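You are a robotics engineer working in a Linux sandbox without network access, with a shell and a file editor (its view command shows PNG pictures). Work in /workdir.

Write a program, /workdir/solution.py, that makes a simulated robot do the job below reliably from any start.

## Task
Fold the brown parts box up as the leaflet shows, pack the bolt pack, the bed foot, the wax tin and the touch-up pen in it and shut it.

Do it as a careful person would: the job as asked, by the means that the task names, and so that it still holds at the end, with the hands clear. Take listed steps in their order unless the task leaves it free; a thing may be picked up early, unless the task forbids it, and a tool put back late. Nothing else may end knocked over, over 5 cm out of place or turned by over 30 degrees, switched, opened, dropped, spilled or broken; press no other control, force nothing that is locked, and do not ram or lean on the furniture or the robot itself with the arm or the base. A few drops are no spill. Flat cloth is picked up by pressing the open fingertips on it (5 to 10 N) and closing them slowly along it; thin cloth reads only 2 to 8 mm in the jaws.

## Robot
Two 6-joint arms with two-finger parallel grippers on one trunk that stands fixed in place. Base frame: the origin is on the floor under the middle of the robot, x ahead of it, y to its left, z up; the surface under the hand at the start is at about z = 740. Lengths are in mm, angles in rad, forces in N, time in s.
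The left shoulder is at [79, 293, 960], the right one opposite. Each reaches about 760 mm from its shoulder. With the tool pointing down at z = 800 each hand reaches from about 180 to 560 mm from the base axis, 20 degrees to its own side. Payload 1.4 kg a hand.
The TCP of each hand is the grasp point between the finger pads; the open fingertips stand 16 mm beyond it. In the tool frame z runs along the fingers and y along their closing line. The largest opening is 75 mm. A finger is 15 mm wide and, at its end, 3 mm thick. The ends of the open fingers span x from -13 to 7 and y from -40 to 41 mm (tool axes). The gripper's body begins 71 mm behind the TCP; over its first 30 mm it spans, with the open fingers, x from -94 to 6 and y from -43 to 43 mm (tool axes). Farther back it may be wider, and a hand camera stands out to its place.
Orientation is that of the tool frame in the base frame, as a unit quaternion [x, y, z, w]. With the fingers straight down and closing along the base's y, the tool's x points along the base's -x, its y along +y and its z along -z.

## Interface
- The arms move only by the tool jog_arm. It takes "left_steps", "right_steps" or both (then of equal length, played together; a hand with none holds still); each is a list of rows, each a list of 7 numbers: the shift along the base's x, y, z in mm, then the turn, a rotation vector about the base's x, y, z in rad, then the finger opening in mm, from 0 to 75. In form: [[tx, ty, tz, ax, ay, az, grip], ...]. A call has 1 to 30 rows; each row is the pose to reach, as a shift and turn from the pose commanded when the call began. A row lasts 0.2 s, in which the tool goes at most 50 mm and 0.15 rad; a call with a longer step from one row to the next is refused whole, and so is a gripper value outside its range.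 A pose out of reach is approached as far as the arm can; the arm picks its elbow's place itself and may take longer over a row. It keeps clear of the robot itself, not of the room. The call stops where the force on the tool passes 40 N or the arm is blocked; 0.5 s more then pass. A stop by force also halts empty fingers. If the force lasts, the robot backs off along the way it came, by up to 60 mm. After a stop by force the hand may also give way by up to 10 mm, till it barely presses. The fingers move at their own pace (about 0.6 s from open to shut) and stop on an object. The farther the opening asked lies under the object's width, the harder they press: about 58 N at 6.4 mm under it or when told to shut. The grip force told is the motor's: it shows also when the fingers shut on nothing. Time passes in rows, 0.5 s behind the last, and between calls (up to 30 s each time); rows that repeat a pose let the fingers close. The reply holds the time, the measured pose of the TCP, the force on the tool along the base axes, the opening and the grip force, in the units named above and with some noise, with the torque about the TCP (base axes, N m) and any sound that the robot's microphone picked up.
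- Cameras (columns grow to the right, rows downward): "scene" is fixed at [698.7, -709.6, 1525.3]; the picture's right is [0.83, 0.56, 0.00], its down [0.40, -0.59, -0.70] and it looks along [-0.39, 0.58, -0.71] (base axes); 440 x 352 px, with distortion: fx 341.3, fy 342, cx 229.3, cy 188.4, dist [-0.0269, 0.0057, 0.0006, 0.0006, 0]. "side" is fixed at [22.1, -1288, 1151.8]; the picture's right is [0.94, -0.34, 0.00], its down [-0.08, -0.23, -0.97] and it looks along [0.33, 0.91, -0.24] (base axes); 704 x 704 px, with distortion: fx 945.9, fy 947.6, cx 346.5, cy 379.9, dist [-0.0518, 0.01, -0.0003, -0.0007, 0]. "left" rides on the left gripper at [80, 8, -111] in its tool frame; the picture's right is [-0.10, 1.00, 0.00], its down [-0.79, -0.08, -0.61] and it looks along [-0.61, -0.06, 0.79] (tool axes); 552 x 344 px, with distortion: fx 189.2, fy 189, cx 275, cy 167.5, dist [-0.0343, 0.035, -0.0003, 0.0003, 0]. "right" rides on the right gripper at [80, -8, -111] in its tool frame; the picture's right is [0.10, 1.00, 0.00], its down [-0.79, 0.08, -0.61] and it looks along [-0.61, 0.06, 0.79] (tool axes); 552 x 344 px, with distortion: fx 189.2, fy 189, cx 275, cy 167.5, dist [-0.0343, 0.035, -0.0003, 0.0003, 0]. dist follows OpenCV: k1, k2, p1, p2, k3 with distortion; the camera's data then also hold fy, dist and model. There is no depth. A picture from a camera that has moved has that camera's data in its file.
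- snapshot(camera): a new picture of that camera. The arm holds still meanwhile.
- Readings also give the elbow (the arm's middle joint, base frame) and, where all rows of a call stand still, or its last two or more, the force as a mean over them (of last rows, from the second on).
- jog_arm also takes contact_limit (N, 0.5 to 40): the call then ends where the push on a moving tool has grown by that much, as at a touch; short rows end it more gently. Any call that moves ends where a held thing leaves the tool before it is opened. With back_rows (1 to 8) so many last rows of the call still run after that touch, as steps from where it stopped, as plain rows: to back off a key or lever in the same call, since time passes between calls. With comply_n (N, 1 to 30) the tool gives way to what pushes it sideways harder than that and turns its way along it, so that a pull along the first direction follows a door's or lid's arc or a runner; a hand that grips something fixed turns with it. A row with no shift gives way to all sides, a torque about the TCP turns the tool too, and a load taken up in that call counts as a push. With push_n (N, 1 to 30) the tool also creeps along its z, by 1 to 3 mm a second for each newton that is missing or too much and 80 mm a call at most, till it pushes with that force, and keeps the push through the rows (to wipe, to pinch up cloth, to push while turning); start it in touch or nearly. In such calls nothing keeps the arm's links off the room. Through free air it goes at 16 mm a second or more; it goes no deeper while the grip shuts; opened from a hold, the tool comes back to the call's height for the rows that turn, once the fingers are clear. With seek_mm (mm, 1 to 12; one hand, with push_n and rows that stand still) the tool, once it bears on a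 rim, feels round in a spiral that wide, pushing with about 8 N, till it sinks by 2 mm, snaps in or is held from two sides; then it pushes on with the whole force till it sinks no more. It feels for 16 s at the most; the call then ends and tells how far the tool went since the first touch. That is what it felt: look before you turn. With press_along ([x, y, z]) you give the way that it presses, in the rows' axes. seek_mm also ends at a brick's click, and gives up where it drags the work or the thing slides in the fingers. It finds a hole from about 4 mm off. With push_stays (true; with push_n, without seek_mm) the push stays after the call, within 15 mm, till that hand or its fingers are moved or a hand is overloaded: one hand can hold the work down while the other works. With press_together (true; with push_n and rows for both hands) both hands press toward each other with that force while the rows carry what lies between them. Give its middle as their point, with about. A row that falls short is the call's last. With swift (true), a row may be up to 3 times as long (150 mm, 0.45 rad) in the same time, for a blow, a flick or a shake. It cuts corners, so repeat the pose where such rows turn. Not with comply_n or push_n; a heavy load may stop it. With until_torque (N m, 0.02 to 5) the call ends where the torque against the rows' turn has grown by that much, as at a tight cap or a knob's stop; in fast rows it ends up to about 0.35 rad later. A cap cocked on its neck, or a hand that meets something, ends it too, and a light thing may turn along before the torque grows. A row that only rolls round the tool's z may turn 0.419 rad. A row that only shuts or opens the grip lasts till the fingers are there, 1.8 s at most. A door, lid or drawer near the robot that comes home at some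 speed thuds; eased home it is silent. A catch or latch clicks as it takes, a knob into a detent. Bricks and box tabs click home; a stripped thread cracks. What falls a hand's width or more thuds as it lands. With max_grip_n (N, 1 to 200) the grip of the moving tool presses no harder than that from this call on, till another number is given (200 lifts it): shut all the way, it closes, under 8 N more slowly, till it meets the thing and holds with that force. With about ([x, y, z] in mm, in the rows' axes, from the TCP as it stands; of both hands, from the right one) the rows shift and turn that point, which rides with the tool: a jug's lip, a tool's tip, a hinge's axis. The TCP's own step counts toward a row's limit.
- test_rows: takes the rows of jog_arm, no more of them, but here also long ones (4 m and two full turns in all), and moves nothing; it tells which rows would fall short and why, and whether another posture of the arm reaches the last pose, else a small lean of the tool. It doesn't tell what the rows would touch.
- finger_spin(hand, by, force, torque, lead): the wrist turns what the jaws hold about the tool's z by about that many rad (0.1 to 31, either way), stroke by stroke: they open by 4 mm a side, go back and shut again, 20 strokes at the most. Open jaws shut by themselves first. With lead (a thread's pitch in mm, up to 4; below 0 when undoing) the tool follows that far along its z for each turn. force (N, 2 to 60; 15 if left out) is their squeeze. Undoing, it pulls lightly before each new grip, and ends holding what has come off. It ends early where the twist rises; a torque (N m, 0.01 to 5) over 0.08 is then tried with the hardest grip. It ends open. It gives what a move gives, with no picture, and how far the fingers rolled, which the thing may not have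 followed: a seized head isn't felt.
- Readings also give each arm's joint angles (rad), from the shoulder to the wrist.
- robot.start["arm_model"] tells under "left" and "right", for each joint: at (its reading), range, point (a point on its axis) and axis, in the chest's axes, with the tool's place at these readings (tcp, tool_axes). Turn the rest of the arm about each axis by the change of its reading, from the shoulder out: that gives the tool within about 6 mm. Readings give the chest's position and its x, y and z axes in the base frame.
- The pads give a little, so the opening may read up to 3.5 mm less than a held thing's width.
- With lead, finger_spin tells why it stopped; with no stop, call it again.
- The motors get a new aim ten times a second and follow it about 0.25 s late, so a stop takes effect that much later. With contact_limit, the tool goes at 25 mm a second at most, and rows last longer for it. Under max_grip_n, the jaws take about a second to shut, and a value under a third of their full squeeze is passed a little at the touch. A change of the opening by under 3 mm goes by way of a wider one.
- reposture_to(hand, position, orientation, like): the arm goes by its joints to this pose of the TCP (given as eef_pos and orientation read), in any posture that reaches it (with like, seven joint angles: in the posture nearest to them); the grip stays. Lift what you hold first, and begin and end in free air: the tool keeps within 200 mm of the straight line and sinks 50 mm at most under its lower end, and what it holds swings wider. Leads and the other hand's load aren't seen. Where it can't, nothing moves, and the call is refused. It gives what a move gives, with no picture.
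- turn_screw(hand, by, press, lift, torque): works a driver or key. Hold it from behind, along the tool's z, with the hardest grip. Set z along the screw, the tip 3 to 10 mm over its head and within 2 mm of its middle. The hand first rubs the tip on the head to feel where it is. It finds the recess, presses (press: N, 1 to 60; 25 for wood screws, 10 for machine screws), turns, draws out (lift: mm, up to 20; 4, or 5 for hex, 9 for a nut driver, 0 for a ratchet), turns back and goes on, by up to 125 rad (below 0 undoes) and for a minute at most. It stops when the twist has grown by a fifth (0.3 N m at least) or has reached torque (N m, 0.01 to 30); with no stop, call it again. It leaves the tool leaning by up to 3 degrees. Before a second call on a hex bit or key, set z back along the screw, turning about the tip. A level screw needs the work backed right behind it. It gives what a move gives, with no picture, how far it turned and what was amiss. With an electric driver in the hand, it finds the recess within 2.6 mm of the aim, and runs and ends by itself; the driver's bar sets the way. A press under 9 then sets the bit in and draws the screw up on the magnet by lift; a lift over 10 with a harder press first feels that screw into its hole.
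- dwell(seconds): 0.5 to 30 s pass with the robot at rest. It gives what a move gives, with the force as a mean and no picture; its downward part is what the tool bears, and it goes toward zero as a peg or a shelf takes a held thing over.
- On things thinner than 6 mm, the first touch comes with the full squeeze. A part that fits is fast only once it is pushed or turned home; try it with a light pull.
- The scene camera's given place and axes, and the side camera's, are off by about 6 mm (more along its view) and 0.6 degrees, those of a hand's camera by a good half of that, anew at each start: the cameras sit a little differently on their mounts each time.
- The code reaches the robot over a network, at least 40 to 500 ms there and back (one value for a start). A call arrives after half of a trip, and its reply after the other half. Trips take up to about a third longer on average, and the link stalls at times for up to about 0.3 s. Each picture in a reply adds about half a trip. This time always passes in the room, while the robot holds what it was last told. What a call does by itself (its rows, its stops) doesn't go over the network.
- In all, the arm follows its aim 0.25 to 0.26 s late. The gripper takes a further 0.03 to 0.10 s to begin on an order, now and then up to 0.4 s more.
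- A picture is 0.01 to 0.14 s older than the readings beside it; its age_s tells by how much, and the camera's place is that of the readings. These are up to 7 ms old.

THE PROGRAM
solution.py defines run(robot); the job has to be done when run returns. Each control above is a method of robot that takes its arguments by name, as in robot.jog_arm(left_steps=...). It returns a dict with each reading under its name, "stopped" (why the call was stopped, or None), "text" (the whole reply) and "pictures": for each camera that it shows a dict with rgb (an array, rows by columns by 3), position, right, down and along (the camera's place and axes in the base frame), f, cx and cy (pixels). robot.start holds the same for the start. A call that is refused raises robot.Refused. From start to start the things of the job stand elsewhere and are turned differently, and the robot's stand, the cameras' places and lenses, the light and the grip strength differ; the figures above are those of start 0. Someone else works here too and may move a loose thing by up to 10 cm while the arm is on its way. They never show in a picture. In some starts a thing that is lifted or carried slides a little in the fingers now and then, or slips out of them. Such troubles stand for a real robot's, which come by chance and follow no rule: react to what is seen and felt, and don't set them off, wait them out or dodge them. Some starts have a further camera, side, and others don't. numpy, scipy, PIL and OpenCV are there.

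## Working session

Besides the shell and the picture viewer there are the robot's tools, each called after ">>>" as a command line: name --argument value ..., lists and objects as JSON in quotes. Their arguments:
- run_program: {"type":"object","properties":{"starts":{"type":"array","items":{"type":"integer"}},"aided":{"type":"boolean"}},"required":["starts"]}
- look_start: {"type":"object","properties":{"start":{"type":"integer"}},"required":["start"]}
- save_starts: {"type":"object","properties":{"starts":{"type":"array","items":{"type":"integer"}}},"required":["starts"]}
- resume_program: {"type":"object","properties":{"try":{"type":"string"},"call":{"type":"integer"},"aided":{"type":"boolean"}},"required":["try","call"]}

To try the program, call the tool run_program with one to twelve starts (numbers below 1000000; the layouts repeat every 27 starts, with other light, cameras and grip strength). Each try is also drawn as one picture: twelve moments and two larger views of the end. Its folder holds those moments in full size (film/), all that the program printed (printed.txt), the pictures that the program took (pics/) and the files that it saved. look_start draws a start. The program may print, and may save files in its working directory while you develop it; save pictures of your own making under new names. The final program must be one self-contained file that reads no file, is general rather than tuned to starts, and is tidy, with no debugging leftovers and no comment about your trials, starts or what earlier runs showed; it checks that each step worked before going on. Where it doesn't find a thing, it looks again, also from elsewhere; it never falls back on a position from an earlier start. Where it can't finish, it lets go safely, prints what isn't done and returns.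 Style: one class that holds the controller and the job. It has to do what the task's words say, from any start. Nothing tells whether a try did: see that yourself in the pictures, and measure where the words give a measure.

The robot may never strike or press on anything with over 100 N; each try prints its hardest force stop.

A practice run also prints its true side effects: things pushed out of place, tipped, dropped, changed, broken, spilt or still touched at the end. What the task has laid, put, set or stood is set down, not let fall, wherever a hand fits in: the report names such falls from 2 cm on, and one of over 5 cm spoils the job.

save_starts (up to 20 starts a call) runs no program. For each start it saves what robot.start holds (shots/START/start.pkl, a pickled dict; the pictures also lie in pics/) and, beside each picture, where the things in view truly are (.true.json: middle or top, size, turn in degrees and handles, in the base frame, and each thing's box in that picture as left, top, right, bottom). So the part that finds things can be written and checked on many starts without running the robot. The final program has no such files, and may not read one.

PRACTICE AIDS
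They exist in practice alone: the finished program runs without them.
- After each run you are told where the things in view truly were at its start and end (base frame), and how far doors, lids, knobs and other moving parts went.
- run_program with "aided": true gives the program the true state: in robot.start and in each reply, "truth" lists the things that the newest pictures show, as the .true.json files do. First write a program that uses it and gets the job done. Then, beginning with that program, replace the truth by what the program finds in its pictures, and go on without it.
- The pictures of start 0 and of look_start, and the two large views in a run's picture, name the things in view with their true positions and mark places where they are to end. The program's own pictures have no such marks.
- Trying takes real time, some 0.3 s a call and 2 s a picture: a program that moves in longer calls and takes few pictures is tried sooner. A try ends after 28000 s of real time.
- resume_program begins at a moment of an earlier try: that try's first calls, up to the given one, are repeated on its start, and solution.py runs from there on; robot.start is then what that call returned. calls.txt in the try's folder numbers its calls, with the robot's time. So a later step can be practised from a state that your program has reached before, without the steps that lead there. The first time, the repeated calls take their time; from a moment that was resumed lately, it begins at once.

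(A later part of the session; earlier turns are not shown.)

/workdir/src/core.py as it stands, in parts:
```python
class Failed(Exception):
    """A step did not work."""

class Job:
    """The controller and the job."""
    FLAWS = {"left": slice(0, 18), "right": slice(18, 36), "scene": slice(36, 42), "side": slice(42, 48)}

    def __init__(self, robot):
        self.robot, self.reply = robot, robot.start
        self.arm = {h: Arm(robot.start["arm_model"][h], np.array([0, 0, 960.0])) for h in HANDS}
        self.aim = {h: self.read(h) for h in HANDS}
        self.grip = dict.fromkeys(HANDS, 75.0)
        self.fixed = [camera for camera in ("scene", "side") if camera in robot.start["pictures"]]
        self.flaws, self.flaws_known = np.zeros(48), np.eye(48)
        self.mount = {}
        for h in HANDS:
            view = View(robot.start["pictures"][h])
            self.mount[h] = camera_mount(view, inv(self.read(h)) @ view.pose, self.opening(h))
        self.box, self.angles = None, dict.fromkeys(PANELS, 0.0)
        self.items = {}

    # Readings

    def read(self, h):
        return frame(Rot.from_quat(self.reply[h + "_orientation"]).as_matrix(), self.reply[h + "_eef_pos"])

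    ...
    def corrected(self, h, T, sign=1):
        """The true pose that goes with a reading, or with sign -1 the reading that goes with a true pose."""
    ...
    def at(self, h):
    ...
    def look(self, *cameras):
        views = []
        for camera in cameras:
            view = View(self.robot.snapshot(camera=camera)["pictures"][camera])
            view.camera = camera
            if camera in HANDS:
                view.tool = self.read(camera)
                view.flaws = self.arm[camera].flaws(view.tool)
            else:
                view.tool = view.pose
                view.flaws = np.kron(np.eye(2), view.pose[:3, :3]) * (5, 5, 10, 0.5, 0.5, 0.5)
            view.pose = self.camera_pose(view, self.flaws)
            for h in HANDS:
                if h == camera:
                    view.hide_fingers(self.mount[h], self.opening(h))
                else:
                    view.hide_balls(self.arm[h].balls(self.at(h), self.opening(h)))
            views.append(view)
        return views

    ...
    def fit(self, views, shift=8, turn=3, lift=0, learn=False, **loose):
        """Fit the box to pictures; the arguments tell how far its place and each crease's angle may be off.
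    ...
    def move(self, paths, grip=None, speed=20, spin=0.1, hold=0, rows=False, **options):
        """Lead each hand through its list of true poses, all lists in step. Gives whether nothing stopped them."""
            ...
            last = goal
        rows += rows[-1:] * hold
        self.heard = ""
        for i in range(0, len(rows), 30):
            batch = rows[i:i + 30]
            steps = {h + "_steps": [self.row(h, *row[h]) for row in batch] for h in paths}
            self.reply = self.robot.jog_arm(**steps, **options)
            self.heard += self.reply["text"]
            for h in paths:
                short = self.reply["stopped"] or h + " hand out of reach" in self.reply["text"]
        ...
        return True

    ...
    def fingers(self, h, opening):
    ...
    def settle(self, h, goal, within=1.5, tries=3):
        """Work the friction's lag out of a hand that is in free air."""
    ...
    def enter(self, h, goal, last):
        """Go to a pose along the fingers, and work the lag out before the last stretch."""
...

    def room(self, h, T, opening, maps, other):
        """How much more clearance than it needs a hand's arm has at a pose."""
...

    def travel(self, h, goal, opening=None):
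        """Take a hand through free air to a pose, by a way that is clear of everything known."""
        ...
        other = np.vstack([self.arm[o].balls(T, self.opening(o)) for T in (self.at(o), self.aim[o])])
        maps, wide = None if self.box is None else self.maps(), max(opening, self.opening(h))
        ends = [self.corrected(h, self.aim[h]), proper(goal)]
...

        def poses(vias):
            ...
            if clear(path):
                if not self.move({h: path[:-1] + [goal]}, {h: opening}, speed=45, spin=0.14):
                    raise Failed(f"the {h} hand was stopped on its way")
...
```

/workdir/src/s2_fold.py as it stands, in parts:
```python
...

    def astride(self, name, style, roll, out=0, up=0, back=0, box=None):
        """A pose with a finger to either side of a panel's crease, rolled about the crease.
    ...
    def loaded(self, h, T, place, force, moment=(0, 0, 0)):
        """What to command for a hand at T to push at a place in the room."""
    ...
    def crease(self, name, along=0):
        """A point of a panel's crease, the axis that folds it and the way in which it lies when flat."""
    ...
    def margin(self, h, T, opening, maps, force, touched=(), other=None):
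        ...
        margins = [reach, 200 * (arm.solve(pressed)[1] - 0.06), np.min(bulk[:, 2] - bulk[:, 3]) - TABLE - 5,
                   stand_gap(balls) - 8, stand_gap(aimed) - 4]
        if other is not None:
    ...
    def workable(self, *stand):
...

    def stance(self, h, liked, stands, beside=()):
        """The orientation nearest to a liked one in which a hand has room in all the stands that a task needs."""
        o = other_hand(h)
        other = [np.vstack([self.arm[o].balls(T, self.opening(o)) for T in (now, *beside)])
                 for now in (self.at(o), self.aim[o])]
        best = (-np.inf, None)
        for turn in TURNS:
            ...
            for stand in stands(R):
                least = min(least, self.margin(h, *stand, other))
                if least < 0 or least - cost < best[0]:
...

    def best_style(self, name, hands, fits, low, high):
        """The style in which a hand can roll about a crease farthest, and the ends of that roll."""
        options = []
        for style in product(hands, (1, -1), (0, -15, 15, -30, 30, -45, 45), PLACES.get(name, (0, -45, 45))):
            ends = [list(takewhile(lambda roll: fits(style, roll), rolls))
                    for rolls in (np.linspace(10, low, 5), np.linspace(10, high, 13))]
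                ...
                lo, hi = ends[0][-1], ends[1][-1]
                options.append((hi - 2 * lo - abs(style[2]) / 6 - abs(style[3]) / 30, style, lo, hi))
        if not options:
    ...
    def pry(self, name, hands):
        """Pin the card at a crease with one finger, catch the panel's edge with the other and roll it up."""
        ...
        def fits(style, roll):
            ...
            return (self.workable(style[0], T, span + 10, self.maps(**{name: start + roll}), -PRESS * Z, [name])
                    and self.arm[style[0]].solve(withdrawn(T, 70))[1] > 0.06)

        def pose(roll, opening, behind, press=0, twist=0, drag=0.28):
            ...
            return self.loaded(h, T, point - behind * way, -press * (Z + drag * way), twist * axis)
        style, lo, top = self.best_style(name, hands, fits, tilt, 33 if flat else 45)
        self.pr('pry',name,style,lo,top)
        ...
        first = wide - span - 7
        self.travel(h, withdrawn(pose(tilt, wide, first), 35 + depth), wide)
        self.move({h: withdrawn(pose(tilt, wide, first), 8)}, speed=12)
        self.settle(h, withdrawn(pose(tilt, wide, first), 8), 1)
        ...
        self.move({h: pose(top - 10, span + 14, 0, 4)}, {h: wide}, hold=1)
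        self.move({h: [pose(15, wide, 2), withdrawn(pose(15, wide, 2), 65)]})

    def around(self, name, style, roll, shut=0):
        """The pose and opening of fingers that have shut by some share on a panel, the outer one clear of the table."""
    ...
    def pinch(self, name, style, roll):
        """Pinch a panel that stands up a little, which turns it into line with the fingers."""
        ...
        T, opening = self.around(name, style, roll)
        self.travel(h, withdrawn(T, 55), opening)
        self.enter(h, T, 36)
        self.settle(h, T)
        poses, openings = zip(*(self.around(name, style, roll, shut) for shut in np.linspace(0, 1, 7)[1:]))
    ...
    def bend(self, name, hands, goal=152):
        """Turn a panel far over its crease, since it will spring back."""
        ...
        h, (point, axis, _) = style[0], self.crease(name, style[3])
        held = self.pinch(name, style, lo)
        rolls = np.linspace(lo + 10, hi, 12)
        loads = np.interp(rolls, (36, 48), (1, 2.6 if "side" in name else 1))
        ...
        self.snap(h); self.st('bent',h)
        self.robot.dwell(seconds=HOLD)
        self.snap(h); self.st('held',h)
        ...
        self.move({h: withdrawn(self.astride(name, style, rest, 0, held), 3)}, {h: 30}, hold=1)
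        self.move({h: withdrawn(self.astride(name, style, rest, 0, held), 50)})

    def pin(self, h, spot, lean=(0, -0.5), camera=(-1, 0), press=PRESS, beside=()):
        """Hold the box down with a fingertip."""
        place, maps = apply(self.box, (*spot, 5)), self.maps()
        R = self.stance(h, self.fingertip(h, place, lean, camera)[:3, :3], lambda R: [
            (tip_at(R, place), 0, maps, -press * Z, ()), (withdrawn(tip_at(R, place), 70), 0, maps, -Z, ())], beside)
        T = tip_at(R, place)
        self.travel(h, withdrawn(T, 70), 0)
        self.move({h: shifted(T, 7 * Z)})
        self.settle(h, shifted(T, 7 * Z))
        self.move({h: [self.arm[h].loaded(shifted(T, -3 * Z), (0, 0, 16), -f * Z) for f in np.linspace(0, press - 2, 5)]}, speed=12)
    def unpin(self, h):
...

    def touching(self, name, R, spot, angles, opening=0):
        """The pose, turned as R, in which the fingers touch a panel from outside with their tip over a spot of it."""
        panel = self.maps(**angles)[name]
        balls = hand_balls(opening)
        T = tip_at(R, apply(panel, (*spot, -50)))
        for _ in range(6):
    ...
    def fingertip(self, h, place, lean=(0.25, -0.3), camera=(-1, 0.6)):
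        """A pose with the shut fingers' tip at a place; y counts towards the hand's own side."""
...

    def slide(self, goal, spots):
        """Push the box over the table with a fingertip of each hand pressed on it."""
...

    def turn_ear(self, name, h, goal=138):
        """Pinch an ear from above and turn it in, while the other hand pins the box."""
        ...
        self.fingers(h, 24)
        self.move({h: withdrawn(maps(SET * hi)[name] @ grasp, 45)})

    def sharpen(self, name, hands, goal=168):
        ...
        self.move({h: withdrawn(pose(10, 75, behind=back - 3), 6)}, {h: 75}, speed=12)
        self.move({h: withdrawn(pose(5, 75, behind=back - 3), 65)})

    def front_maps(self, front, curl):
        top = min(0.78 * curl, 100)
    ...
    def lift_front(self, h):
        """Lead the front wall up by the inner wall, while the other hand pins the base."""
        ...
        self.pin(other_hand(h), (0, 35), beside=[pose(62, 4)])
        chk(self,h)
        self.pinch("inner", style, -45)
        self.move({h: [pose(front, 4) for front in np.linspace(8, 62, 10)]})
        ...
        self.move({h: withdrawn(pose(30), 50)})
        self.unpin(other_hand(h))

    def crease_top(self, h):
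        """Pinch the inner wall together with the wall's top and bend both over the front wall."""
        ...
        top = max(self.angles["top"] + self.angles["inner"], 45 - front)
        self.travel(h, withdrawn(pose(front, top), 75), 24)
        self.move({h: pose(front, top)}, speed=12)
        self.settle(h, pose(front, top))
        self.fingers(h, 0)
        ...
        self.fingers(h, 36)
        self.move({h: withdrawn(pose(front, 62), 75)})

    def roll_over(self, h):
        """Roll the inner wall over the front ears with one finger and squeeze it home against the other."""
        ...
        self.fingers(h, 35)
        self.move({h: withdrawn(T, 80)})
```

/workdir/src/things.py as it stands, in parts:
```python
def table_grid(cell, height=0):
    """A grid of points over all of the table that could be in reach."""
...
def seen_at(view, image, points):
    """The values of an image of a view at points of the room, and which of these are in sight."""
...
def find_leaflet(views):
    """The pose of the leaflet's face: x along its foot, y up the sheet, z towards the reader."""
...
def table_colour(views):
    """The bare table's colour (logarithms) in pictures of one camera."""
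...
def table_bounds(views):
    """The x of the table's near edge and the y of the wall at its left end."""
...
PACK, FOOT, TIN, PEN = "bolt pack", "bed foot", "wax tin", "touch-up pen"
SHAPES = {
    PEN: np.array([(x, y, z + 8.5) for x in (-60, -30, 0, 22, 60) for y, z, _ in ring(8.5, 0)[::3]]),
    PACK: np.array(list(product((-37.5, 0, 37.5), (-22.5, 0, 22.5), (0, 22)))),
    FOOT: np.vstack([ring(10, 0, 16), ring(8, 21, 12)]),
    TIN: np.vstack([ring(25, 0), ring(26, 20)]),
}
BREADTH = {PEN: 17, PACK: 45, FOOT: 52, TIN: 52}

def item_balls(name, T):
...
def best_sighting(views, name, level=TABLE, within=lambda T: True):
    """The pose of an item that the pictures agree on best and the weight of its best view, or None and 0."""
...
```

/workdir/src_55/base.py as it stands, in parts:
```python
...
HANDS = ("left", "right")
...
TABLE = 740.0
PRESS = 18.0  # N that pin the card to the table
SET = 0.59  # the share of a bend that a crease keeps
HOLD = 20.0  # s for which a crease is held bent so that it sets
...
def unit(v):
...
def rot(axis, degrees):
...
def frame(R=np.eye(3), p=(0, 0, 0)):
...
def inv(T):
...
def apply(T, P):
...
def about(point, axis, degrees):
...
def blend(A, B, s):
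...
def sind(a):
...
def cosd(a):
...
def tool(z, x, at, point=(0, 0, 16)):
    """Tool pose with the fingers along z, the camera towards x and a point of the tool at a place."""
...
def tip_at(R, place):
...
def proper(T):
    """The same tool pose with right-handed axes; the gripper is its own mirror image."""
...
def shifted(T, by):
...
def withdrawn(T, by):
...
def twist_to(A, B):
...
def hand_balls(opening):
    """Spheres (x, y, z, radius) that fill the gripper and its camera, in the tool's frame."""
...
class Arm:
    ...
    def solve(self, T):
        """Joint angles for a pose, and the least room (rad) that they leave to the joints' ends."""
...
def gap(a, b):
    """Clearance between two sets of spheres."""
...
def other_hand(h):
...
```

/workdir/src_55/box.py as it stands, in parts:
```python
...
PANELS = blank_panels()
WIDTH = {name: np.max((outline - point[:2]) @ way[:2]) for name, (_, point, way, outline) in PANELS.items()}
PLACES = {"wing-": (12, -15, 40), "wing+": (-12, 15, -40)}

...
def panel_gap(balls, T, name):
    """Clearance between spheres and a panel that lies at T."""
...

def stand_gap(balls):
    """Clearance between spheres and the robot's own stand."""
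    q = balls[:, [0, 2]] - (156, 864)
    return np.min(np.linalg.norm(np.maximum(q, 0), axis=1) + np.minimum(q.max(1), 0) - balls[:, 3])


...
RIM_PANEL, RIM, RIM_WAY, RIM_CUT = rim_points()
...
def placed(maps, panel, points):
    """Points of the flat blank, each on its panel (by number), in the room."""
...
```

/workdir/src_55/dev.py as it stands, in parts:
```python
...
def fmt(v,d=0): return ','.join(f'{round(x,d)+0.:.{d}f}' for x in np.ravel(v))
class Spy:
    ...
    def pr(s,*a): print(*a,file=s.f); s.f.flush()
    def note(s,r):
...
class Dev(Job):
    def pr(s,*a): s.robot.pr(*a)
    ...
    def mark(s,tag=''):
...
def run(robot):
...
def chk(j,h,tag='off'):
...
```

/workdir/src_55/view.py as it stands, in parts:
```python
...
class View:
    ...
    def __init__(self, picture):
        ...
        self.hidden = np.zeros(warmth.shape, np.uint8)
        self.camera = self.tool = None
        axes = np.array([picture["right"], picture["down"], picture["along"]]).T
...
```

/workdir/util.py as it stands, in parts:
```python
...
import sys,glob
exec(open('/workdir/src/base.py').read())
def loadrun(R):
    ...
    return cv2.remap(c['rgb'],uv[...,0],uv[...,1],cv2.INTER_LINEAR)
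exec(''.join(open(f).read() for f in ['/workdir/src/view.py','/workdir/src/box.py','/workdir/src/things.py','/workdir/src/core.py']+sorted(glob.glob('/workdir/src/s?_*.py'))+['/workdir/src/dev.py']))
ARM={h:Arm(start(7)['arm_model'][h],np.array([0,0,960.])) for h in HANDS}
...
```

```bash
cd /workdir && cp -r src src_66 && python3 - <<'E'
import re
def sub(f,a,b,n=1):
    s=open(f).read(); assert a in s,(f,a); open(f,'w').write(s.replace(a,b) if n==0 else s.replace(a,b,n))
f='src/core.py'
sub(f,'''        self.items = {}
''','''        self.leaflet, self.edge, self.wall = None, 0, np.inf
        self.items, self.packed, self.carried, self.white = {}, [], {}, {}
        self.clicks = self.attempt = 0
''')
sub(f,"view.camera = camera\n","view.camera, view.white = camera, self.white.get(camera)\n")
sub('src/view.py',"self.camera = self.tool = None","self.camera = self.tool = self.flaws = self.white = None")
sub(f,'''        self.heard = ""
''','')
sub(f,'''            self.reply = self.robot.jog_arm(**steps, **options)
            self.heard += self.reply["text"]
''','''            try:
                self.note(self.robot.jog_arm(**steps, **options))
            except self.robot.Refused as refusal:
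                raise Failed(f"a move was refused: {refusal}") from refusal
''')
sub(f,'''    def read(self, h):''','''    def note(self, reply):
        self.reply = reply
        self.clicks += reply["text"].count("click")

    def wait(self, seconds):
        self.note(self.robot.dwell(seconds=seconds))

    def read(self, h):''')
s=open(f).read(); a=s.index('    def room('); b=s.index('    def travel(')
open(f,'w').write(s[:a]+'''    def clearance(self, balls, but=None):
        """How much farther than they need to be some spheres are from all that must not be touched."""
        rooms = [stand_gap(balls) - 8, self.wall - 35 - np.max(balls[:, 1] + balls[:, 3])]
        if self.leaflet is not None:
            beyond = abs(apply(inv(self.leaflet), balls[:, :3]) - (0, 149, -50)) - (210, 149, 50)
            rooms.append(np.min(box_distance(beyond) - balls[:, 3]) - 18)
        low = balls[balls[:, 2] - balls[:, 3] < TABLE + 50]
        if len(low):
            rooms += [gap(low, item_balls(name, T)) for name, T in self.items.items() if name != but]
        return min(rooms)

    def room(self, h, T, opening, maps, other):
        """How much more clearance than it needs a hand's arm has at a pose, with what it carries."""
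        reach = self.arm[h].solve(T)[1]
        if reach < 0.02:
            return 1000 * (reach - 0.02)
        balls = self.arm[h].balls(T, opening)
        if h in self.carried:
            balls = np.vstack([balls, item_balls(self.carried[h][0], T @ self.carried[h][1])])
        rooms = [self.clearance(balls) - 5, np.min(balls[:, 2] - balls[:, 3]) - TABLE - 10, gap(balls, other) - 30]
        if maps:
            near = balls[balls[:, 2] - balls[:, 3] < placed(maps, RIM_PANEL, RIM)[:, 2].max() + 30]
            rooms += [panel_gap(near, maps[name], name).min() - 14 for name in PANELS if len(near)]
        return min(rooms)

'''+s[b:])
sub(f,"def travel(self, h, goal, opening=None):","def travel(self, h, goal, opening=None, maps=None):")
sub(f,"maps, wide = None if self.box is None else self.maps(), max(opening, self.opening(h))","maps, wide = maps or (None if self.box is None else self.maps()), max(opening, self.opening(h))")
sub(f,"speed=45, spin=0.14)","speed=30 if self.carried else 45, spin=0.14)")
sub('src/box.py','''def stand_gap(balls):
    """Clearance between spheres and the robot's own stand."""
    q = balls[:, [0, 2]] - (156, 864)
    return np.min(np.linalg.norm(np.maximum(q, 0), axis=1) + np.minimum(q.max(1), 0) - balls[:, 3])
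''','''def box_distance(beyond):
    """Signed distances from a block, given how far the points lie beyond its faces along each axis."""
    return np.linalg.norm(np.maximum(beyond, 0), axis=1) + np.minimum(beyond.max(1), 0)


def stand_gap(balls):
    """Clearance between spheres and the robot's own stand."""
    return np.min(box_distance(balls[:, [0, 2]] - (156, 864)) - balls[:, 3])
''')
E
cat > src/s1_find.py <<'E'

    # Finding things

    @property
    def front_hand(self):
        """The hand on the side of the box's front wall."""
        return HANDS[int(np.linalg.det(self.box) > 0)]

    @property
    def lid_hand(self):
        return other_hand(self.front_hand)

    def search_box(self, views, guess, turns):
        """Match the box's outline, turned from a guess by these angles, with what is card-coloured on the table."""
        cell = 5
        grid, scores = table_grid(cell), 0
        for view in views:
            warmth, seen = seen_at(view, view.traits[..., 0] - (view.white[0] - view.white[2]), grid)
            votes, matches = seen * np.where(warmth > 0.28, 1.0, -1.0), []
            for turn in turns:
                shape, maps = np.zeros((165, 165), np.uint8), self.maps(about(guess[:3, 3], Z, turn) @ guess)
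                for name, (_, _, _, outline) in PANELS.items():
                    ways = apply(maps[name], np.c_[outline, 0 * outline[:, 0]]) - view.pose[:3, 3]
                    shadow = view.pose[:3, 3] + ways * (TABLE - view.pose[2, 3]) / np.minimum(ways[:, 2:], -20)
                    corners = (shadow - guess[:3, 3])[:, 1::-1] / cell + 82
                    cv2.fillConvexPoly(shape, (16 * corners).astype(np.int32), 1, shift=4)
                pattern = 2.0 * shape - cv2.dilate(shape, np.ones((11, 11), np.uint8))
                matches.append(cv2.filter2D(votes.astype(np.float32), -1, pattern, borderType=cv2.BORDER_CONSTANT))
            scores = scores + np.array(matches)
        turn, *place = np.unravel_index(scores.argmax(), scores.shape)
        return frame(rot(Z, turns[turn]) @ guess[:3, :3], grid[tuple(place)])

    def gaze(self, h, lean, camera, target, distance=170):
        """A pose to look at a place on the table from; y counts towards the hand's own side."""
        own = (1, 1 if h == "left" else -1, 1)
        return tool(np.multiply([*lean, -1], own), np.multiply([*camera, 0], own),
                    np.multiply([*target, TABLE], own), (-10, 0, distance))

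    def rest(self, h, clear_of=(), only_if_needed=False):
        """Take a hand to a place from which it overlooks the box, clear of some poses of the other hand."""
        o = other_hand(h)
        other = np.vstack([self.arm[o].balls(T, 75) for T in clear_of or [self.at(o)]])
        if only_if_needed and gap(self.arm[h].balls(self.at(h), 75), other) > 55:
            return
        places = [self.gaze(h, *place) for place in (
            ((0.15, -0.5), (-1, 1), (400, 130), 250), ((0.15, -0.5), (-1, 0), (400, 130), 250),
            ((0.1, -0.4), (-1, 0.3), (340, 200), 250), ((0.3, -0.3), (-1, 0), (340, 230), 290),
            ((0.2, -0.1), (-1, 0), (290, 300), 270), ((0.6, -0.2), (-1, 0), (430, 250), 380))]
        rooms = [min(self.room(h, T, 75, self.box is not None and self.maps(), other), 25) for T in places]
        self.travel(h, places[np.argmax(rooms)], 75)

    def survey(self):
        """Find everything, and learn from pictures of the blank how far the arms and cameras are off."""
        views = self.look(*self.fixed, *HANDS)
        self.find_bounds(views)
        for h in sorted(HANDS, key=lambda h: abs(self.at(h)[1, 3])):
            self.rest(h)
        for h in HANDS:
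            for pose in (((0, -0.8), (0, 1), (380, -20)), ((0.6, -0.6), (0.5, 1), (500, 20)),
                         ((0.1, -0.1), (-1, 0.3), (370, 110)), ((0.7, -0.2), (-1, -0.6), (460, 90))):
                self.travel(h, self.gaze(h, *pose))
                views += self.look(h)
            self.rest(h)
        views += self.look(*self.fixed, *HANDS)
        self.find_bounds(views)
        box = self.search_box(views, frame(p=TABLE * Z), range(0, 360, 4))
        self.box = box if box[0, 0] > 0 else box * (-1, 1, 1, 1)
        self.fit(views, learn=True)
        self.find_bounds(views)
        self.leaflet = find_leaflet(views)
        for name in SHAPES:
            T, _ = best_sighting(views, name)
            if T is not None:
                self.items[name] = T

    def find_bounds(self, views):
        for camera in {view.camera for view in views}:
            self.white[camera] = table_colour([view for view in views if view.camera == camera])
        for view in views:
            view.white = self.white[view.camera]
        self.edge, self.wall = table_bounds(views)

    def observe(self, *names):
        """Look at the box afresh; the named creases may have moved by much."""
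        views = self.look(*self.fixed, *HANDS)
        self.fit(views, **{**{name: 4 for name, angle in self.angles.items() if angle > 3}, **dict.fromkeys(names, 12)})

    def confirm(self, h):
        """Make sure, just before a hand touches it, that the box is still where it was."""
        self.look(h)

    def near_box(self, T):
        return (abs(apply(inv(self.box), T[:3, 3])[:2]) < (90, 95)).all()

    def sight(self, name, views):
        """Note where an item is, if these pictures show it. Gives how well it was seen."""
        T, weight = best_sighting(views, name)
        if T is not None and self.near_box(T):
            T, weight = best_sighting(views, name, TABLE + 3)
        if T is not None:
            self.items[name] = T
        return weight

    def find_item(self, name):
        """Look for an item, first from where the hands are and then all over the table."""
        if self.sight(name, self.look(*self.fixed, *HANDS)):
            return
        left_first = name in self.items and self.items[name][1, 3] > 0
        for h in HANDS[::1 if left_first else -1]:
            for place in (((0.1, 0), (-0.3, -1), (400, 300), 190), ((0.8, 0), (0, -1), (620, 280), 220),
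                          ((0.5, -0.4), (0, 1), (520, 60), 240), ((0, -0.2), (-1, 0), (330, 60), 240)):
                try:
                    self.approach(h, self.gaze(h, *place), 75)
                except Failed:
                    continue
                if self.sight(name, self.look(h, *self.fixed)):
                    return
            self.rest(h)
        self.items.pop(name, None)
        raise Failed(f"the {name} is nowhere to be seen")

    def approach(self, h, goal, opening=None, then=()):
        """Take a hand to a pose, once the other hand is out of the way of that and of the poses that follow."""
        self.rest(other_hand(h), [goal, *then], only_if_needed=True)
        self.travel(h, goal, opening)
E
python3 - <<'E'
import re
f='/workdir/src/s2_fold.py'; s=open(f).read()
s=re.sub(r"self\.snap\(h\); self\.st\(","self.dbg(",s)
def sub(a,b):
    global s
    assert a in s,a; s=s.replace(a,b,1)
sub('''                   stand_gap(balls) - 8, stand_gap(aimed) - 4]''','''                   self.clearance(bulk), stand_gap(aimed) - 4]''')
sub('''    def best_style(self, name, hands, fits, low, high):''','''    def best_style(self, name, fits, low, high):''')
sub('''        options = []
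        for style in product(hands, (1, -1), (0, -15, 15, -30, 30, -45, 45), PLACES.get(name, (0, -45, 45))):
''','''        options, places = [], PLACES.get(name, (0, -45, 45))
        liked = places[self.attempt // 2 % len(places)]
        for style in product(HANDS, (1, -1), (0, -15, 15, -30, 30, -45, 45), places):
''')
sub("abs(style[3]) / 30","abs(style[3] - liked) / 30")
s=s.replace("(self, name, hands","(self, name").replace("best_style(name, hands, ","best_style(name, ")
sub('''                    and self.arm[style[0]].solve(withdrawn(T, 70))[1] > 0.06)''','''                    and self.arm[style[0]].solve(withdrawn(T, 70))[1] > 0.06
                    and self.crease(name, style[3])[0][0] > self.edge)''')
sub("self.travel(h, withdrawn(pose(tilt, wide, first), 35 + depth), wide)\n","self.approach(h, withdrawn(pose(tilt, wide, first), 35 + depth), wide, [pose(top, span, 0, PRESS)])\n        self.confirm(h)\n")
sub('''withdrawn(pose(15, wide, 2), 65)]})
''','''withdrawn(pose(15, wide, 2), 65)]})
        self.angles[name] = max(start, SET * (start + top - (20 if flat else 11)))
''')
sub("        self.travel(h, withdrawn(T, 55), opening)\n","        self.travel(h, withdrawn(T, 55), opening)\n        self.confirm(h)\n")
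sub("        held = self.pinch(name, style, lo)\n","        self.rest(other_hand(h), [self.astride(name, style, roll, 0, 40) for roll in (lo, 20, hi)], only_if_needed=True)\n        held = self.pinch(name, style, lo)\n")
s=s.replace("self.robot.dwell(seconds=HOLD)","self.wait(HOLD)")
sub("        self.dbg('bent',h)\n","")
sub('''        self.move({h: withdrawn(self.astride(name, style, rest, 0, held), 50)})
''','''        self.move({h: withdrawn(self.astride(name, style, rest, 0, held), 50)})
        self.angles[name] = rest + 90
''')
sub('''        self.travel(h, withdrawn(T, 70), 0)
''','''        self.travel(h, withdrawn(T, 70), 0)
        self.confirm(h)
''')
sub('''        place, maps = apply(self.box, (*spot, 5)), self.maps()
''','''        place, maps = apply(self.box, (*spot, 5)), self.maps()
        self.rest(other_hand(h), [self.fingertip(h, place, lean, camera)], only_if_needed=True)
''')
sub('''        self.move({h: withdrawn(maps(SET * hi)[name] @ grasp, 45)})
''','''        self.move({h: withdrawn(maps(SET * hi)[name] @ grasp, 50)})
        self.angles[name] = SET * hi
''')
sub('''        self.move({h: withdrawn(pose(5, 75, behind=back - 3), 65)})
''','''        self.move({h: withdrawn(pose(5, 75, behind=back - 3), 65)})
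        self.angles[name] = 90
''')
sub('''        self.unpin(other_hand(h))
''','''        self.unpin(other_hand(h))
        self.angles["front"] = 30
''')
sub('''        self.move({h: withdrawn(pose(front, 62), 75)})
''','''        self.move({h: withdrawn(pose(front, 62), 75)})
        self.angles["top"] = 42
''')
s=s.replace("        chk(self,h)\n","")
sub("        self.travel(h, withdrawn(pose(front, top), 75), 24)\n        self.move({h: pose(front, top)}, speed=12)\n","        self.approach(h, withdrawn(pose(front, top), 75), 30, [pose(22, 112, 1)])\n        self.confirm(h)\n        self.enter(h, pose(front, top), 62)\n")
sub('''        self.move({h: withdrawn(T, 80)})''','''        self.move({h: withdrawn(T, 80)})
        self.unpin(other_hand(h))
        self.angles.update({name: 90 for name in PANELS if name.startswith(("front", "side"))}, top=78, inner=101)''')
a=s.index('    def slide('); b=s.index('    def turn_ear(')
s=s[:a]+'''    def slide(self, goal):
        """Push the box over the table with a fingertip of each hand pressed on it."""
        turns, spots = {}, {}

        def tips(box, back=0):
            return {h: withdrawn(tip_at(R, apply(box, spots[h])), back) for h, R in turns.items()}

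        def pressed(poses, drag):
            return {h: self.arm[h].loaded(T, (0, 0, 16), drag.get(h, 0) - 8 * Z) for h, T in poses.items()}
        for h, y in ((self.front_hand, -40 if self.angles["front"] < 20 else -10), (self.lid_hand, 220)):
            spare = min(apply(box, (0, y, 0))[0] for box in (self.box, goal)) - self.edge
            spots[h] = (np.clip(25 - spare, 0, 50), y, 4)
            self.rest(other_hand(h), [self.fingertip(h, apply(self.box, spots[h]))], only_if_needed=True)
        for h, spot in spots.items():
            turns[h] = self.stance(h, self.fingertip(h, Z)[:3, :3], lambda R: (
                (withdrawn(tip_at(R, apply(box, spot)), back), 0, self.maps(box), -8 * Z, ())
                for box in (self.box, goal) for back in (0, 70)), alone=True)
            self.travel(h, tips(self.box, 70)[h], 0)
        self.confirm(self.lid_hand)
        self.move(tips(self.box, 6))
        first, last = tips(self.box), tips(goal)
        self.move(pressed(first, {}), speed=6)
        grips = {h: apply(inv(self.box) @ self.at(h), (0, 0, 16)) for h in spots}
        drag = {h: last[h][:3, 3] - first[h][:3, 3] for h in spots}
        drag = {h: 3 * d / (np.linalg.norm(d) + 3) for h, d in drag.items()}
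        path = [pressed(tips(blend(self.box, goal, s)), drag) for s in np.linspace(0.1, 1, 10)]
        self.move({h: [poses[h] for poses in path] for h in spots}, speed=15)
        for _ in range(4):
            miss = {h: (apply(goal, grips[h]) - apply(self.at(h), (0, 0, 16))) * (1, 1, 0) for h in spots}
            if max(map(np.linalg.norm, miss.values())) < 4:
                break
            self.move({h: shifted(self.corrected(h, self.aim[h]), miss[h]) for h in spots}, speed=5)
        self.move({h: shifted(self.at(h), 3 * Z) for h in spots})
        self.box = goal
        self.move(tips(goal, 70))

'''+s[b:]
sub("def stance(self, h, liked, stands, beside=()):","def stance(self, h, liked, stands, beside=(), alone=False):")
sub("self.margin(h, *stand, other))","self.margin(h, *stand, None if alone else other))")
open(f,'w').write(s)
E
cat > src/s3_lid.py <<'E'

    def press_home(self):
        """Press on the front wall's ridge until the inner wall's tabs click into the base."""
        h = self.front_hand
        for along in (0, 45, -45):
            place = apply(self.box, (along, -92.5, 56))
            R = self.stance(h, self.fingertip(h, Z, (0.1, 0), (0, 1))[:3, :3], lambda R: (
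                (withdrawn(tip_at(R, place), by), 0, self.maps(), -14 * Z, ()) for by in (0, 40)), alone=True)
            T = tip_at(R, place)
            self.approach(h, withdrawn(T, 35), 0)
            self.enter(h, T, 12)
            for press in (4, 9, 15):
                self.move({h: self.arm[h].loaded(shifted(T, -3 * Z), (0, 0, 16), -press * Z)}, speed=5)
            self.dbg('ridge',h)
            self.move({h: [T, withdrawn(T, 40)]})
            if self.clicks >= 2:
                return

    # The lid

    def hold_front(self, grasp, then=()):
        """Pinch the finished front wall."""
        h = self.front_hand
        self.approach(h, withdrawn(grasp, 55), 44, then)
        self.confirm(h)
        self.enter(h, grasp, 38)
        self.settle(h, grasp)
        if not 4 < self.fingers(h, 0) < 14:
            raise Failed("the fingers missed the front wall")

    def front_grasp(self, along, leans, tilts=(0,)):
        foot, axis, _ = self.crease("front")
        for lean in leans:
            grasp = self.box @ tool((lean, 0, -1), -X, (along, -93, 26))
            if all(self.workable(self.front_hand, about(foot, axis, -tilt) @ withdrawn(grasp, by), 8,
                                 self.maps(about(foot, axis, -tilt) @ self.box), -Z, ("side-", "top", "front", "inner",
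                                                                                     "front ear+", "front ear-"))
                   for tilt, by in [(0, 55)] + [(tilt, 0) for tilt in tilts]):
                return grasp
        raise Failed("the front wall is out of reach")

    def on_lid(self, R, spot, box, back, lid, push=0, off=0):
        """The stand of a fingertip that pushes on the lid from outside."""
        maps = self.maps(box, back=back, lid=lid)
        normal = maps["lid"][:3, 2]
        T = shifted(self.touching("lid", R, spot, maps["lid"]), -off * normal)
        return T, 0, {name: shifted(M, 5 * normal) for name, M in maps.items()}, push * normal, ()

    def raise_back(self):
        """Tip the tray up by its front wall, put a fingertip under the lid and lay the tray down against it."""
        h, o, box = self.lid_hand, self.front_hand, self.box
        foot, axis, _ = self.crease("front")
        grasp = self.front_grasp(-20, (0.35, 0.2, 0.5, 0, 0.7), (0, 25, 50))

        def tipped(T, tilt):
            return about(foot, axis, -tilt) @ T

        def stand(R, tilt, *state):
            return self.on_lid(R, (0, 200), tipped(box, tilt), *state)
        way = [(50, 0, 0, 0, 22), (50, 10, 5, 2), *((tilt, 62 - tilt, 8, 3.5) for tilt in (38, 25, 12, 0)),
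               (0, 75, 8, 4), (0, 90, 12, 4), (0, 90, 30, 6)]
        R = self.stance(h, self.fingertip(h, Z, (0.3, -1.6), (0, -1))[:3, :3],
                        lambda R: (stand(R, *step) for step in way[::2]), [grasp], alone=True)
        first = withdrawn(stand(R, *way[0])[0], 25)
        self.rest(o, [first], only_if_needed=True)
        self.stand_by(h, [self.maps(tipped(box, tilt)) for tilt in (0, 15, 30, 40, 50)])
        self.hold_front(grasp)
        self.move({o: [tipped(grasp, tilt) for tilt in range(10, 51, 10)]})
        self.dbg('tipped','scene')
        try:
            self.travel(h, first, 0, self.maps(tipped(box, 47)))
        except Failed:
            self.move({o: [tipped(grasp, tilt) for tilt in range(40, -1, -10)]})
            raise
        for step in way:
            T, _, _, force, _ = stand(R, *step)
            self.move({h: self.arm[h].loaded(T, (0, 0, 16), force),
                       o: self.arm[o].loaded(tipped(grasp, step[0]), (0, 0, 0), -force - 2 * Z, 100 * step[3] * axis)})
        self.wait(HOLD)
        self.dbg('raised',o)
        self.move({h: [stand(R, 0, back, 10)[0] for back in (80, 65, 50, 40)]})
        self.move({h: withdrawn(self.at(h), 40)})
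        self.fingers(o, 40)
        self.move({o: withdrawn(grasp, 55)})
        self.angles.update(back=42, lid=15)

    def stand_by(self, h, states):
        """Take a hand to the nearest place that is clear of the box in all of these states."""
        o = other_hand(h)
        other, side = self.arm[o].balls(self.at(o), 75), 1 if h == "left" else -1
        places = [self.fingertip(h, (x, side * y, z), lean, (-1, 0)) for y, x, z, lean in
                  product((330, 390, 450), (300, 240, 200), (900, 950), ((0.3, -0.4), (0, 0)))]
        rooms = [min(20, *(self.room(h, T, 0, maps, other) for maps in states)) for T in places]
        self.travel(h, places[np.argmax(rooms)], 0)

    def shut(self):
        """Push the lid over while the other hand holds the tray, tuck its flap in and press it down."""
        h, o, box = self.lid_hand, self.front_hand, self.box
        axis, grasp = self.crease("back")[1], self.front_grasp(-45, (0.6, 0.45, 0.75, 0.3))

        def stand(R, back, lid, *push):
            return self.on_lid(rot(axis, (back + lid - 60) / 2.6) @ R, (-20, 250), box, back, lid, *push)

        def push(back, lid, force, off=0):
            T, _, _, along, _ = stand(R, back, lid, force, off)
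            self.move({h: self.arm[h].loaded(T, (0, 0, 16), along if back + lid < 120 else -force * Z)}, speed=12)
        back, lid = self.angles["back"], self.angles["lid"]
        way = [(back, lid, 0, 12)] + [step for step in ((60, 20, 2), (75, 22, 3), (86, 28, 3), (88, 38, 4))
                                      if sum(step[:2]) > back + lid]
        R = self.stance(h, self.fingertip(h, Z, (0.3, -1.9), (-1, -0.5))[:3, :3],
                        lambda R: (stand(R, *step) for step in way[::2] + [(90, 90, 10)]), alone=True)
        self.approach(h, withdrawn(stand(R, *way[0])[0], 25), 0)
        self.hold_front(grasp)
        self.move({o: self.arm[o].loaded(grasp, (0, 0, 0), 2 * box[:3, 1] - 3 * Z)})
        for step in way:
            push(*step)
        self.dbg('half',o)
        self.fingers(o, 24)
        self.move({o: [withdrawn(about(grasp[:3, 3], axis, 12) @ grasp, 40),
                       shifted(withdrawn(about(grasp[:3, 3], axis, 20) @ grasp, 55), -100 * box[:3, 1])]}, {o: [24, 75]})
        for step in ((88, 50, 4), (88, 62, 3), (88, 77, 3)):
            push(*step)
        self.angles.update(back=88, lid=75)
        self.observe("lid")
        tuck = self.box @ tool((0.2, 1.3, -1), (-1, 1, 1), (0, -112, 68))
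        self.travel(o, withdrawn(tuck, 30), 0)
        self.move({o: tuck})
        self.settle(o, tuck)
        self.move({o: shifted(tuck, 44 * self.box[:3, 1])}, speed=5)
        self.dbg('tuck',o)
        push(88, 81, 3)
        self.dbg('down',o)
        self.move({o: withdrawn(tuck, 60)})
        push(90, 90, 5)
        push(90, 90, 12)
        self.wait(30)
        self.dbg('pressed',o)
        self.move({h: [self.at(h), shifted(self.at(h), 20 * Z), shifted(self.at(h), 70 * Z + 30 * box[:3, 1])]})
        self.angles.update(back=90, lid=90)
E
cat > src/s4_pack.py <<'E'

    # The things to pack

    def grasps(self, name, goals):
        """The best hand and grasp (in the item's frame) to take an item to one of some poses, and that pose."""
        start, maps, options = self.items[name], self.maps(), []

        def margin(h, T, spread):
            opening = min(BREADTH[name] + spread, 75)
            tips = self.arm[h].balls(T, opening)
            least = min(self.margin(h, withdrawn(T, by), opening, maps, -Z) for by in (0, 75 if self.near_box(T) else 45))
            return min(least, 12, 12 + self.clearance(tips[tips[:, 3] <= 5], name) * 3)
        for h, turn, lean, tilt in product(HANDS, range(0, 360, SYMMETRY[name]), (0, -10, -20, -28, 10), (0, 10, -10)):
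            grasp = frame(rot(Z, turn)) @ tool((sind(lean), sind(tilt), -cosd(lean)), X,
                                               (0, 0, 10 + abs(tilt) * BREADTH[name] / 150), (-2, 0, 9))
            if self.arm[h].solve(start @ grasp)[1] > 0.07:
                options.append((abs(lean) / 5 + abs(tilt) / 2, h, grasp))
        best = (-np.inf,)
        for cost, h, grasp in sorted(options, key=lambda option: option[0]):
            taking = margin(h, start @ grasp, 22) if 12 - cost > best[0] else -1
            for goal in goals:
                if taking >= 0 and taking - cost > best[0] and self.arm[h].solve(goal @ grasp)[1] > 0.07:
                    least = min(taking, margin(h, goal @ grasp, 8))
                    if least >= 0 and least - cost > best[0]:
                        best = least - cost, h, grasp, goal
        return best[1:]

    def close_look(self, name, h):
        """Look at an item from just above it. Gives how it lies now, as a move from where it was thought to be."""
        before = self.items[name]
        if not self.sight(name, self.look(h)):
            raise Failed(f"the {name} is no longer where it was")
        turned = [self.items[name] @ frame(rot(Z, turn)) for turn in range(0, 360, 1 if name == TIN else SYMMETRY[name])]
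        self.items[name] = min(turned, key=lambda T: abs(twist_to(before, T)[5]))
        change = twist_to(before, self.items[name])
        self.pr('close',name,fmt(change[[0,1,5]]),self.terr(name))
        if np.linalg.norm(change) > 35:
            raise Failed(f"the {name} has moved")

    def carry(self, name, h, grasp, goal):
        """Pick an item up and set it down at a pose."""
        def above(T):
            return withdrawn(T @ grasp, 75 if self.near_box(T) else 45)

        def set_down(T):
            self.travel(h, above(T))
            self.enter(h, shifted(T @ grasp, 8 * Z), 20)
            self.move({h: shifted(self.corrected(h, self.aim[h]), -9 * Z)}, speed=4)
            self.items[name], held = T, self.opening(h) > BREADTH[name] - 12
            del self.carried[h]
            self.fingers(h, BREADTH[name] + 8)
            self.move({h: withdrawn(self.corrected(h, self.aim[h]), 25)}, speed=8)
            self.move({h: above(T)})
            if not held:
                raise Failed(f"the {name} slipped from the fingers")
        self.approach(h, above(self.items[name]), 75, [above(goal)])
        self.close_look(name, h)
        start = self.items[name]
        self.move({h: above(start)}, {h: min(BREADTH[name] + 22, 75)})
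        self.enter(h, start @ grasp, 26)
        self.settle(h, start @ grasp, 2, 2)
        self.move({h: []}, {h: 0}, hold=1)
        self.dbg('grasp',h)
        if not -12 < self.opening(h) - BREADTH[name] < 6:
            raise Failed(f"the fingers missed the {name}")
        self.carried[h] = name, inv(grasp)
        del self.items[name]
        try:
            self.move({h: above(start)}, speed=12)
            set_down(goal)
        except Failed:
            if h in self.carried and self.opening(h) > BREADTH[name] - 12:
                set_down(start)
            raise
        finally:
            self.carried.pop(h, None)

    def draw_near(self, name):
        """Draw an item towards the shoulder with a fingertip pressed on it."""
        place = self.items[name][:3, 3] + SHAPES[name][:, 2].max() * Z
        h = HANDS[int(place[1] < 0)]
        outward = (place - self.arm[h].point[0]) * (1, 1, 0)
        length, maps = np.clip(np.linalg.norm(outward) - 510, 50, 220), self.maps()

        def room(way):
            balls = np.vstack([item_balls(name, shifted(self.items[name], s * way)) for s in (0.33, 0.67, 1)])
            return min(40, self.clearance(balls, name), *(panel_gap(balls, maps[n], n).min() - 20 for n in PANELS))
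        way = max((-share * length * rot(Z, turn) @ unit(outward) for share in (1, 0.7)
                   for turn in (0, 15, -15, 30, -30, 45, -45)), key=room)
        R = self.stance(h, tool(unit(outward) * 0.8 - Z, np.cross(Z, outward), place)[:3, :3], lambda R: (
            (withdrawn(tip_at(R, place + by), back), 0, maps, -5 * Z, ()) for by in (0, way) for back in (0, 50)),
            alone=True)
        self.approach(h, withdrawn(tip_at(R, place), 50), 75)
        self.close_look(name, h)
        place[:2] = self.items[name][:2, 3]
        self.move({h: withdrawn(tip_at(R, place), 40)}, {h: 0}, hold=2)
        self.move({h: tip_at(R, place + 12 * Z)})
        self.settle(h, tip_at(R, place + 12 * Z), 2)
        self.move({h: [tip_at(R, place)] + [self.arm[h].loaded(tip_at(R, place + s * way), (0, 0, 16), -4 * Z + (s > 0) * unit(way))
                                            for s in np.linspace(0, 1, 12)]}, speed=8)
        self.dbg('drawn',h)
        self.move({h: [shifted(self.at(h), 15 * Z), withdrawn(shifted(self.at(h), 15 * Z), 40)]}, {h: [0, 75]})

    def take_to(self, name, goals):
        """Move an item to one of some poses; one that is too far off to be grasped is drawn nearer first."""
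        for _ in range(3):
            self.find_item(name)
            self.pr('item',name,fmt(self.items[name][:2,3]),self.terr(name))
            plan = self.grasps(name, goals)
            if plan:
                return self.carry(name, *plan)
            self.draw_near(name)
        raise Failed(f"the {name} cannot be grasped")

    def is_inside(self, name):
        corners = apply(inv(self.box) @ self.items[name], SHAPES[name])
        return (abs(corners[:, :2] - (0, 4)) < (83, 86)).all()

    def pack(self, name):
        """Set an item down at its place in the tray, and see that it lies there."""
        x, y, turn = LAYOUT[name]
        place = proper(self.box @ frame(rot(Z, turn), (x, y, 3)))
        self.take_to(name, [place @ frame(rot(Z, turn)) for turn in range(0, 360, SYMMETRY[name])])
        self.move({}, dict.fromkeys(HANDS, 75))
        self.find_item(name)
        self.pr('packed',name,fmt(apply(inv(self.box),self.items[name][:3,3])),self.terr(name))
        if self.is_inside(name):
            self.packed.append(name)

    def clear_table(self, poses):
        """Put aside the items that lie where the blank will be slid to and worked on."""
        stops = [self.box, *poses]
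        swept = [(blend(a, b, s), 14) for a, b in zip(stops, stops[1:]) for s in (0.2, 0.4, 0.6, 0.8)]
        blanks = swept + [(T, 32) for T in poses]

        def room(name, T):
            balls = item_balls(name, T)
            return min(panel_gap(balls, box, panel).min() - need for box, need in blanks for panel in PANELS)

        def put_aside(name):
            self.find_item(name)
            spots = table_grid(30).reshape(-1, 3)
            spots = spots[(spots[:, 0] > self.edge + 65) & (spots[:, 1] > self.wall - 1220)]
            reach = np.linalg.norm(abs(spots[:, :2]) - self.arm["left"].point[0, :2], axis=1)
            cost = np.linalg.norm(spots - self.items[name][:3, 3], axis=1) + 2 * np.maximum(reach - 450, 0)
            goals = []
            for spot in spots[[i for i in np.argsort(cost) if 200 < reach[i] < 580]]:
                ball = np.array([[*spot, 35]])
                if self.clearance(ball, name) > 25 and all(panel_gap(ball, self.box, panel) > 15 for panel in PANELS):
                    turned = (frame(rot(Z, turn), spot) for turn in range(0, 360, 45))
                    goals += [T for T in turned if room(name, T) > 8 and self.clearance(item_balls(name, T), name) > 25]
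                if len(goals) > 60:
                    break
            self.take_to(name, goals)
            self.find_item(name)
        for name in SHAPES:
            if name not in self.items:
                self.find_item(name)
            self.achieve(f"putting the {name} aside", lambda: room(name, self.items[name]) > 0, lambda: put_aside(name))
E
cat > src/s5_main.py <<'E'

    # The job

    def let_go(self):
        """Ease off, open the fingers and draw both hands back from whatever they touch."""
        for h in sorted(HANDS, key=lambda h: self.grip[h] == 0):
            for _ in range(2):
                T, o = self.at(h), other_hand(h)
                if self.room(h, T, self.opening(h), self.box is not None and self.maps(), np.array([[0, 0, 0, 0]])) > 0:
                    break
                try:
                    self.move({h: T}, {h: min(self.opening(h) + (14 if self.opening(h) > 1 else 0), 75)}, hold=1)
                    self.move({h: [withdrawn(T, 35), shifted(withdrawn(T, 55), 15 * Z)]}, speed=12)
                except Failed:
                    continue

    def achieve(self, what, done, step, watch=None, tries=4):
        """Repeat a step until it has had its effect, looking at the watched creases after each go."""
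        for attempt in range(tries):
            if done():
                return
            self.attempt = attempt
            self.mark(what)
            try:
                step()
            except Failed as trouble:
                self.pr(f"{what}: {trouble}")
                self.let_go()
                self.observe(*watch or ())
            else:
                if watch is not None:
                    self.observe(*watch)
        if not done():
            raise Unfinished(what)

    def work_pose(self, x, y, turn, behind):
        """The pose nearest to a liked one at which the flat blank is clear of the leaflet and the wall."""
        T = frame(rot(Z, turn), (x, y, TABLE))
        if self.front_hand == "left":
            T = np.diag([1, -1, 1, 1]) @ T
        else:
            T[1, 3] = min(y, self.wall - behind)
        while self.leaflet_gap(np.c_[apply(T, RIM), np.full(len(RIM), 8)]) < 0:
            T[0, 3] -= 5
        return T

    def move_box(self, goal):
        def there():
            miss = twist_to(self.box, goal)
            return np.linalg.norm(miss[:2]) < 16 and abs(miss[5]) < 4.5
        self.achieve("sliding the box", there, lambda: self.slide(goal), ())

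    def stand_up(self, name, enough):
        """Fold a panel from flat until it stays upright."""
        self.achieve(f"lifting the {name}", lambda: self.angles[name] > (21 if "side" in name else 25),
                     lambda: self.pry(name), [name], 12)
        self.achieve(f"folding the {name}", lambda: self.angles[name] > enough, lambda: self.bend(name), [name])

    def turn_ears(self, end, h, spot, goal, enough):
        def left():
            return [name for name in ears if self.angles[name] < enough]

        def turn():
            self.pin(other_hand(h), spot, press=12)
            for name in left():
                self.turn_ear(name, h, goal)
            self.unpin(other_hand(h))
        ears = [f"{end} ear+", f"{end} ear-"]
        self.achieve(f"turning the {end} ears in", lambda: not left(), turn, ears)

    def fold_sides(self):
        self.move_box(self.poses[0])
        for name in ("side+", "side-"):
            self.stand_up(name, 77)

    def fold_ears(self):
        self.move_box(self.poses[1])
        self.achieve("lifting the inner wall", lambda: self.angles["inner"] > 12, lambda: self.pry("inner"), ["inner"], 10)
        self.turn_ears("front", self.front_hand, (-10, 260), 138, 68)
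        self.turn_ears("back", self.lid_hand, (0, -122), 150, 76)

    def fold_front(self):
        h, wall = self.front_hand, ["front", "top", "inner"]
        self.move_box(self.poses[1])
        self.achieve("raising the front wall", lambda: self.angles["front"] > 20, lambda: self.lift_front(h), wall)
        self.achieve("creasing the front wall's top", lambda: self.angles["top"] + self.angles["inner"] > 45,
                     lambda: self.crease_top(h), wall)
        self.achieve("rolling the inner wall over", lambda: self.angles["top"] + self.angles["inner"] > 160,
                     lambda: self.roll_over(h), wall)
        self.achieve("locking the inner wall", lambda: self.clicks >= 2, self.press_home, wall, 2)

    def fold_lid(self):
        self.move_box(self.poses[2])
        for name in ("wing+", "wing-", "flap"):
            self.stand_up(name, 82)

    def fold_back(self):
        self.move_box(self.poses[3])
        self.achieve("raising the back wall", lambda: self.angles["back"] > 30, self.raise_back, ["back", "lid"])

    def pack_all(self):
        for name in SHAPES:
            self.achieve(f"packing the {name}", lambda: name in self.packed, lambda: self.pack(name), tries=6)

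    def shut_lid(self):
        self.observe()
        self.achieve("shutting the lid", lambda: self.angles["lid"] + self.angles["back"] > 175, self.shut, ["back", "lid"])

    def prepare(self):
        self.poses = [self.work_pose(*liked) for liked in WORK]
        self.pr('edge',self.edge,'wall',self.wall,'leaflet',fmt(self.leaflet[:2,3]),[fmt(T[:2,3]) for T in self.poses],[(n,self.terr(n)) for n in self.items])
        self.clear_table(self.poses)

    def stages(self):
        return [self.survey, self.prepare, self.fold_sides, self.fold_ears, self.fold_front, self.fold_lid, self.fold_back,
                self.pack_all, self.shut_lid]
E
python3 - <<'E'
def sub(f,a,b):
    f='/workdir/src/'+f; s=open(f).read(); assert a in s,(f,a); open(f,'w').write(s.replace(a,b,1))
sub('things.py','BREADTH =','''SYMMETRY = {PEN: 180, PACK: 180, FOOT: 90, TIN: 30}
LAYOUT = {PEN: (-2, 2, 90), PACK: (41, 0, 90), FOOT: (-46, -31, 0), TIN: (-46, 38, 0)}
BREADTH =''')
sub('box.py','PLACES =','WORK = [(445, -90, 15, 440), (395, -15, 0, 440), (385, -130, -15, 520), (375, -40, 0, 480)]\nPLACES =')
sub('core.py','''class Job:''','''class Unfinished(Exception):
    """A step did not work however often it was tried."""


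class Job:''')
sub('core.py','''        if self.leaflet is not None:
            beyond = abs(apply(inv(self.leaflet), balls[:, :3]) - (0, 149, -50)) - (210, 149, 50)
            rooms.append(np.min(box_distance(beyond) - balls[:, 3]) - 18)
''','''        if self.leaflet is not None:
            rooms.append(self.leaflet_gap(balls))
''')
sub('core.py','''    def clearance(''','''    def leaflet_gap(self, balls):
        beyond = abs(apply(inv(self.leaflet), balls[:, :3]) - (0, 149, -50)) - (210, 149, 50)
        return np.min(box_distance(beyond) - balls[:, 3]) - 18

    def clearance(''')
sub('s2_fold.py','''def touching(self, name, R, spot, angles, opening=0):''','''def touching(self, name, R, spot, panel):''')
sub('s2_fold.py','''        panel = self.maps(**angles)[name]
        balls = hand_balls(opening)
''','''        balls = hand_balls(0)
''')
sub('s2_fold.py','''        other = [np.vstack([self.arm[o].balls(T, self.opening(o)) for T in (now, *beside)])
                 for now in (self.at(o), self.aim[o])]
''','''        poses = [[*beside] + [now] * (not alone) for now in (self.at(o), self.aim[o])]
        other = [np.vstack([self.arm[o].balls(T, self.opening(o)) for T in some]) for some in poses if some] or None
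''')
sub('s2_fold.py',"None if alone else other))","other))")
E
```

```text
(no output)
```

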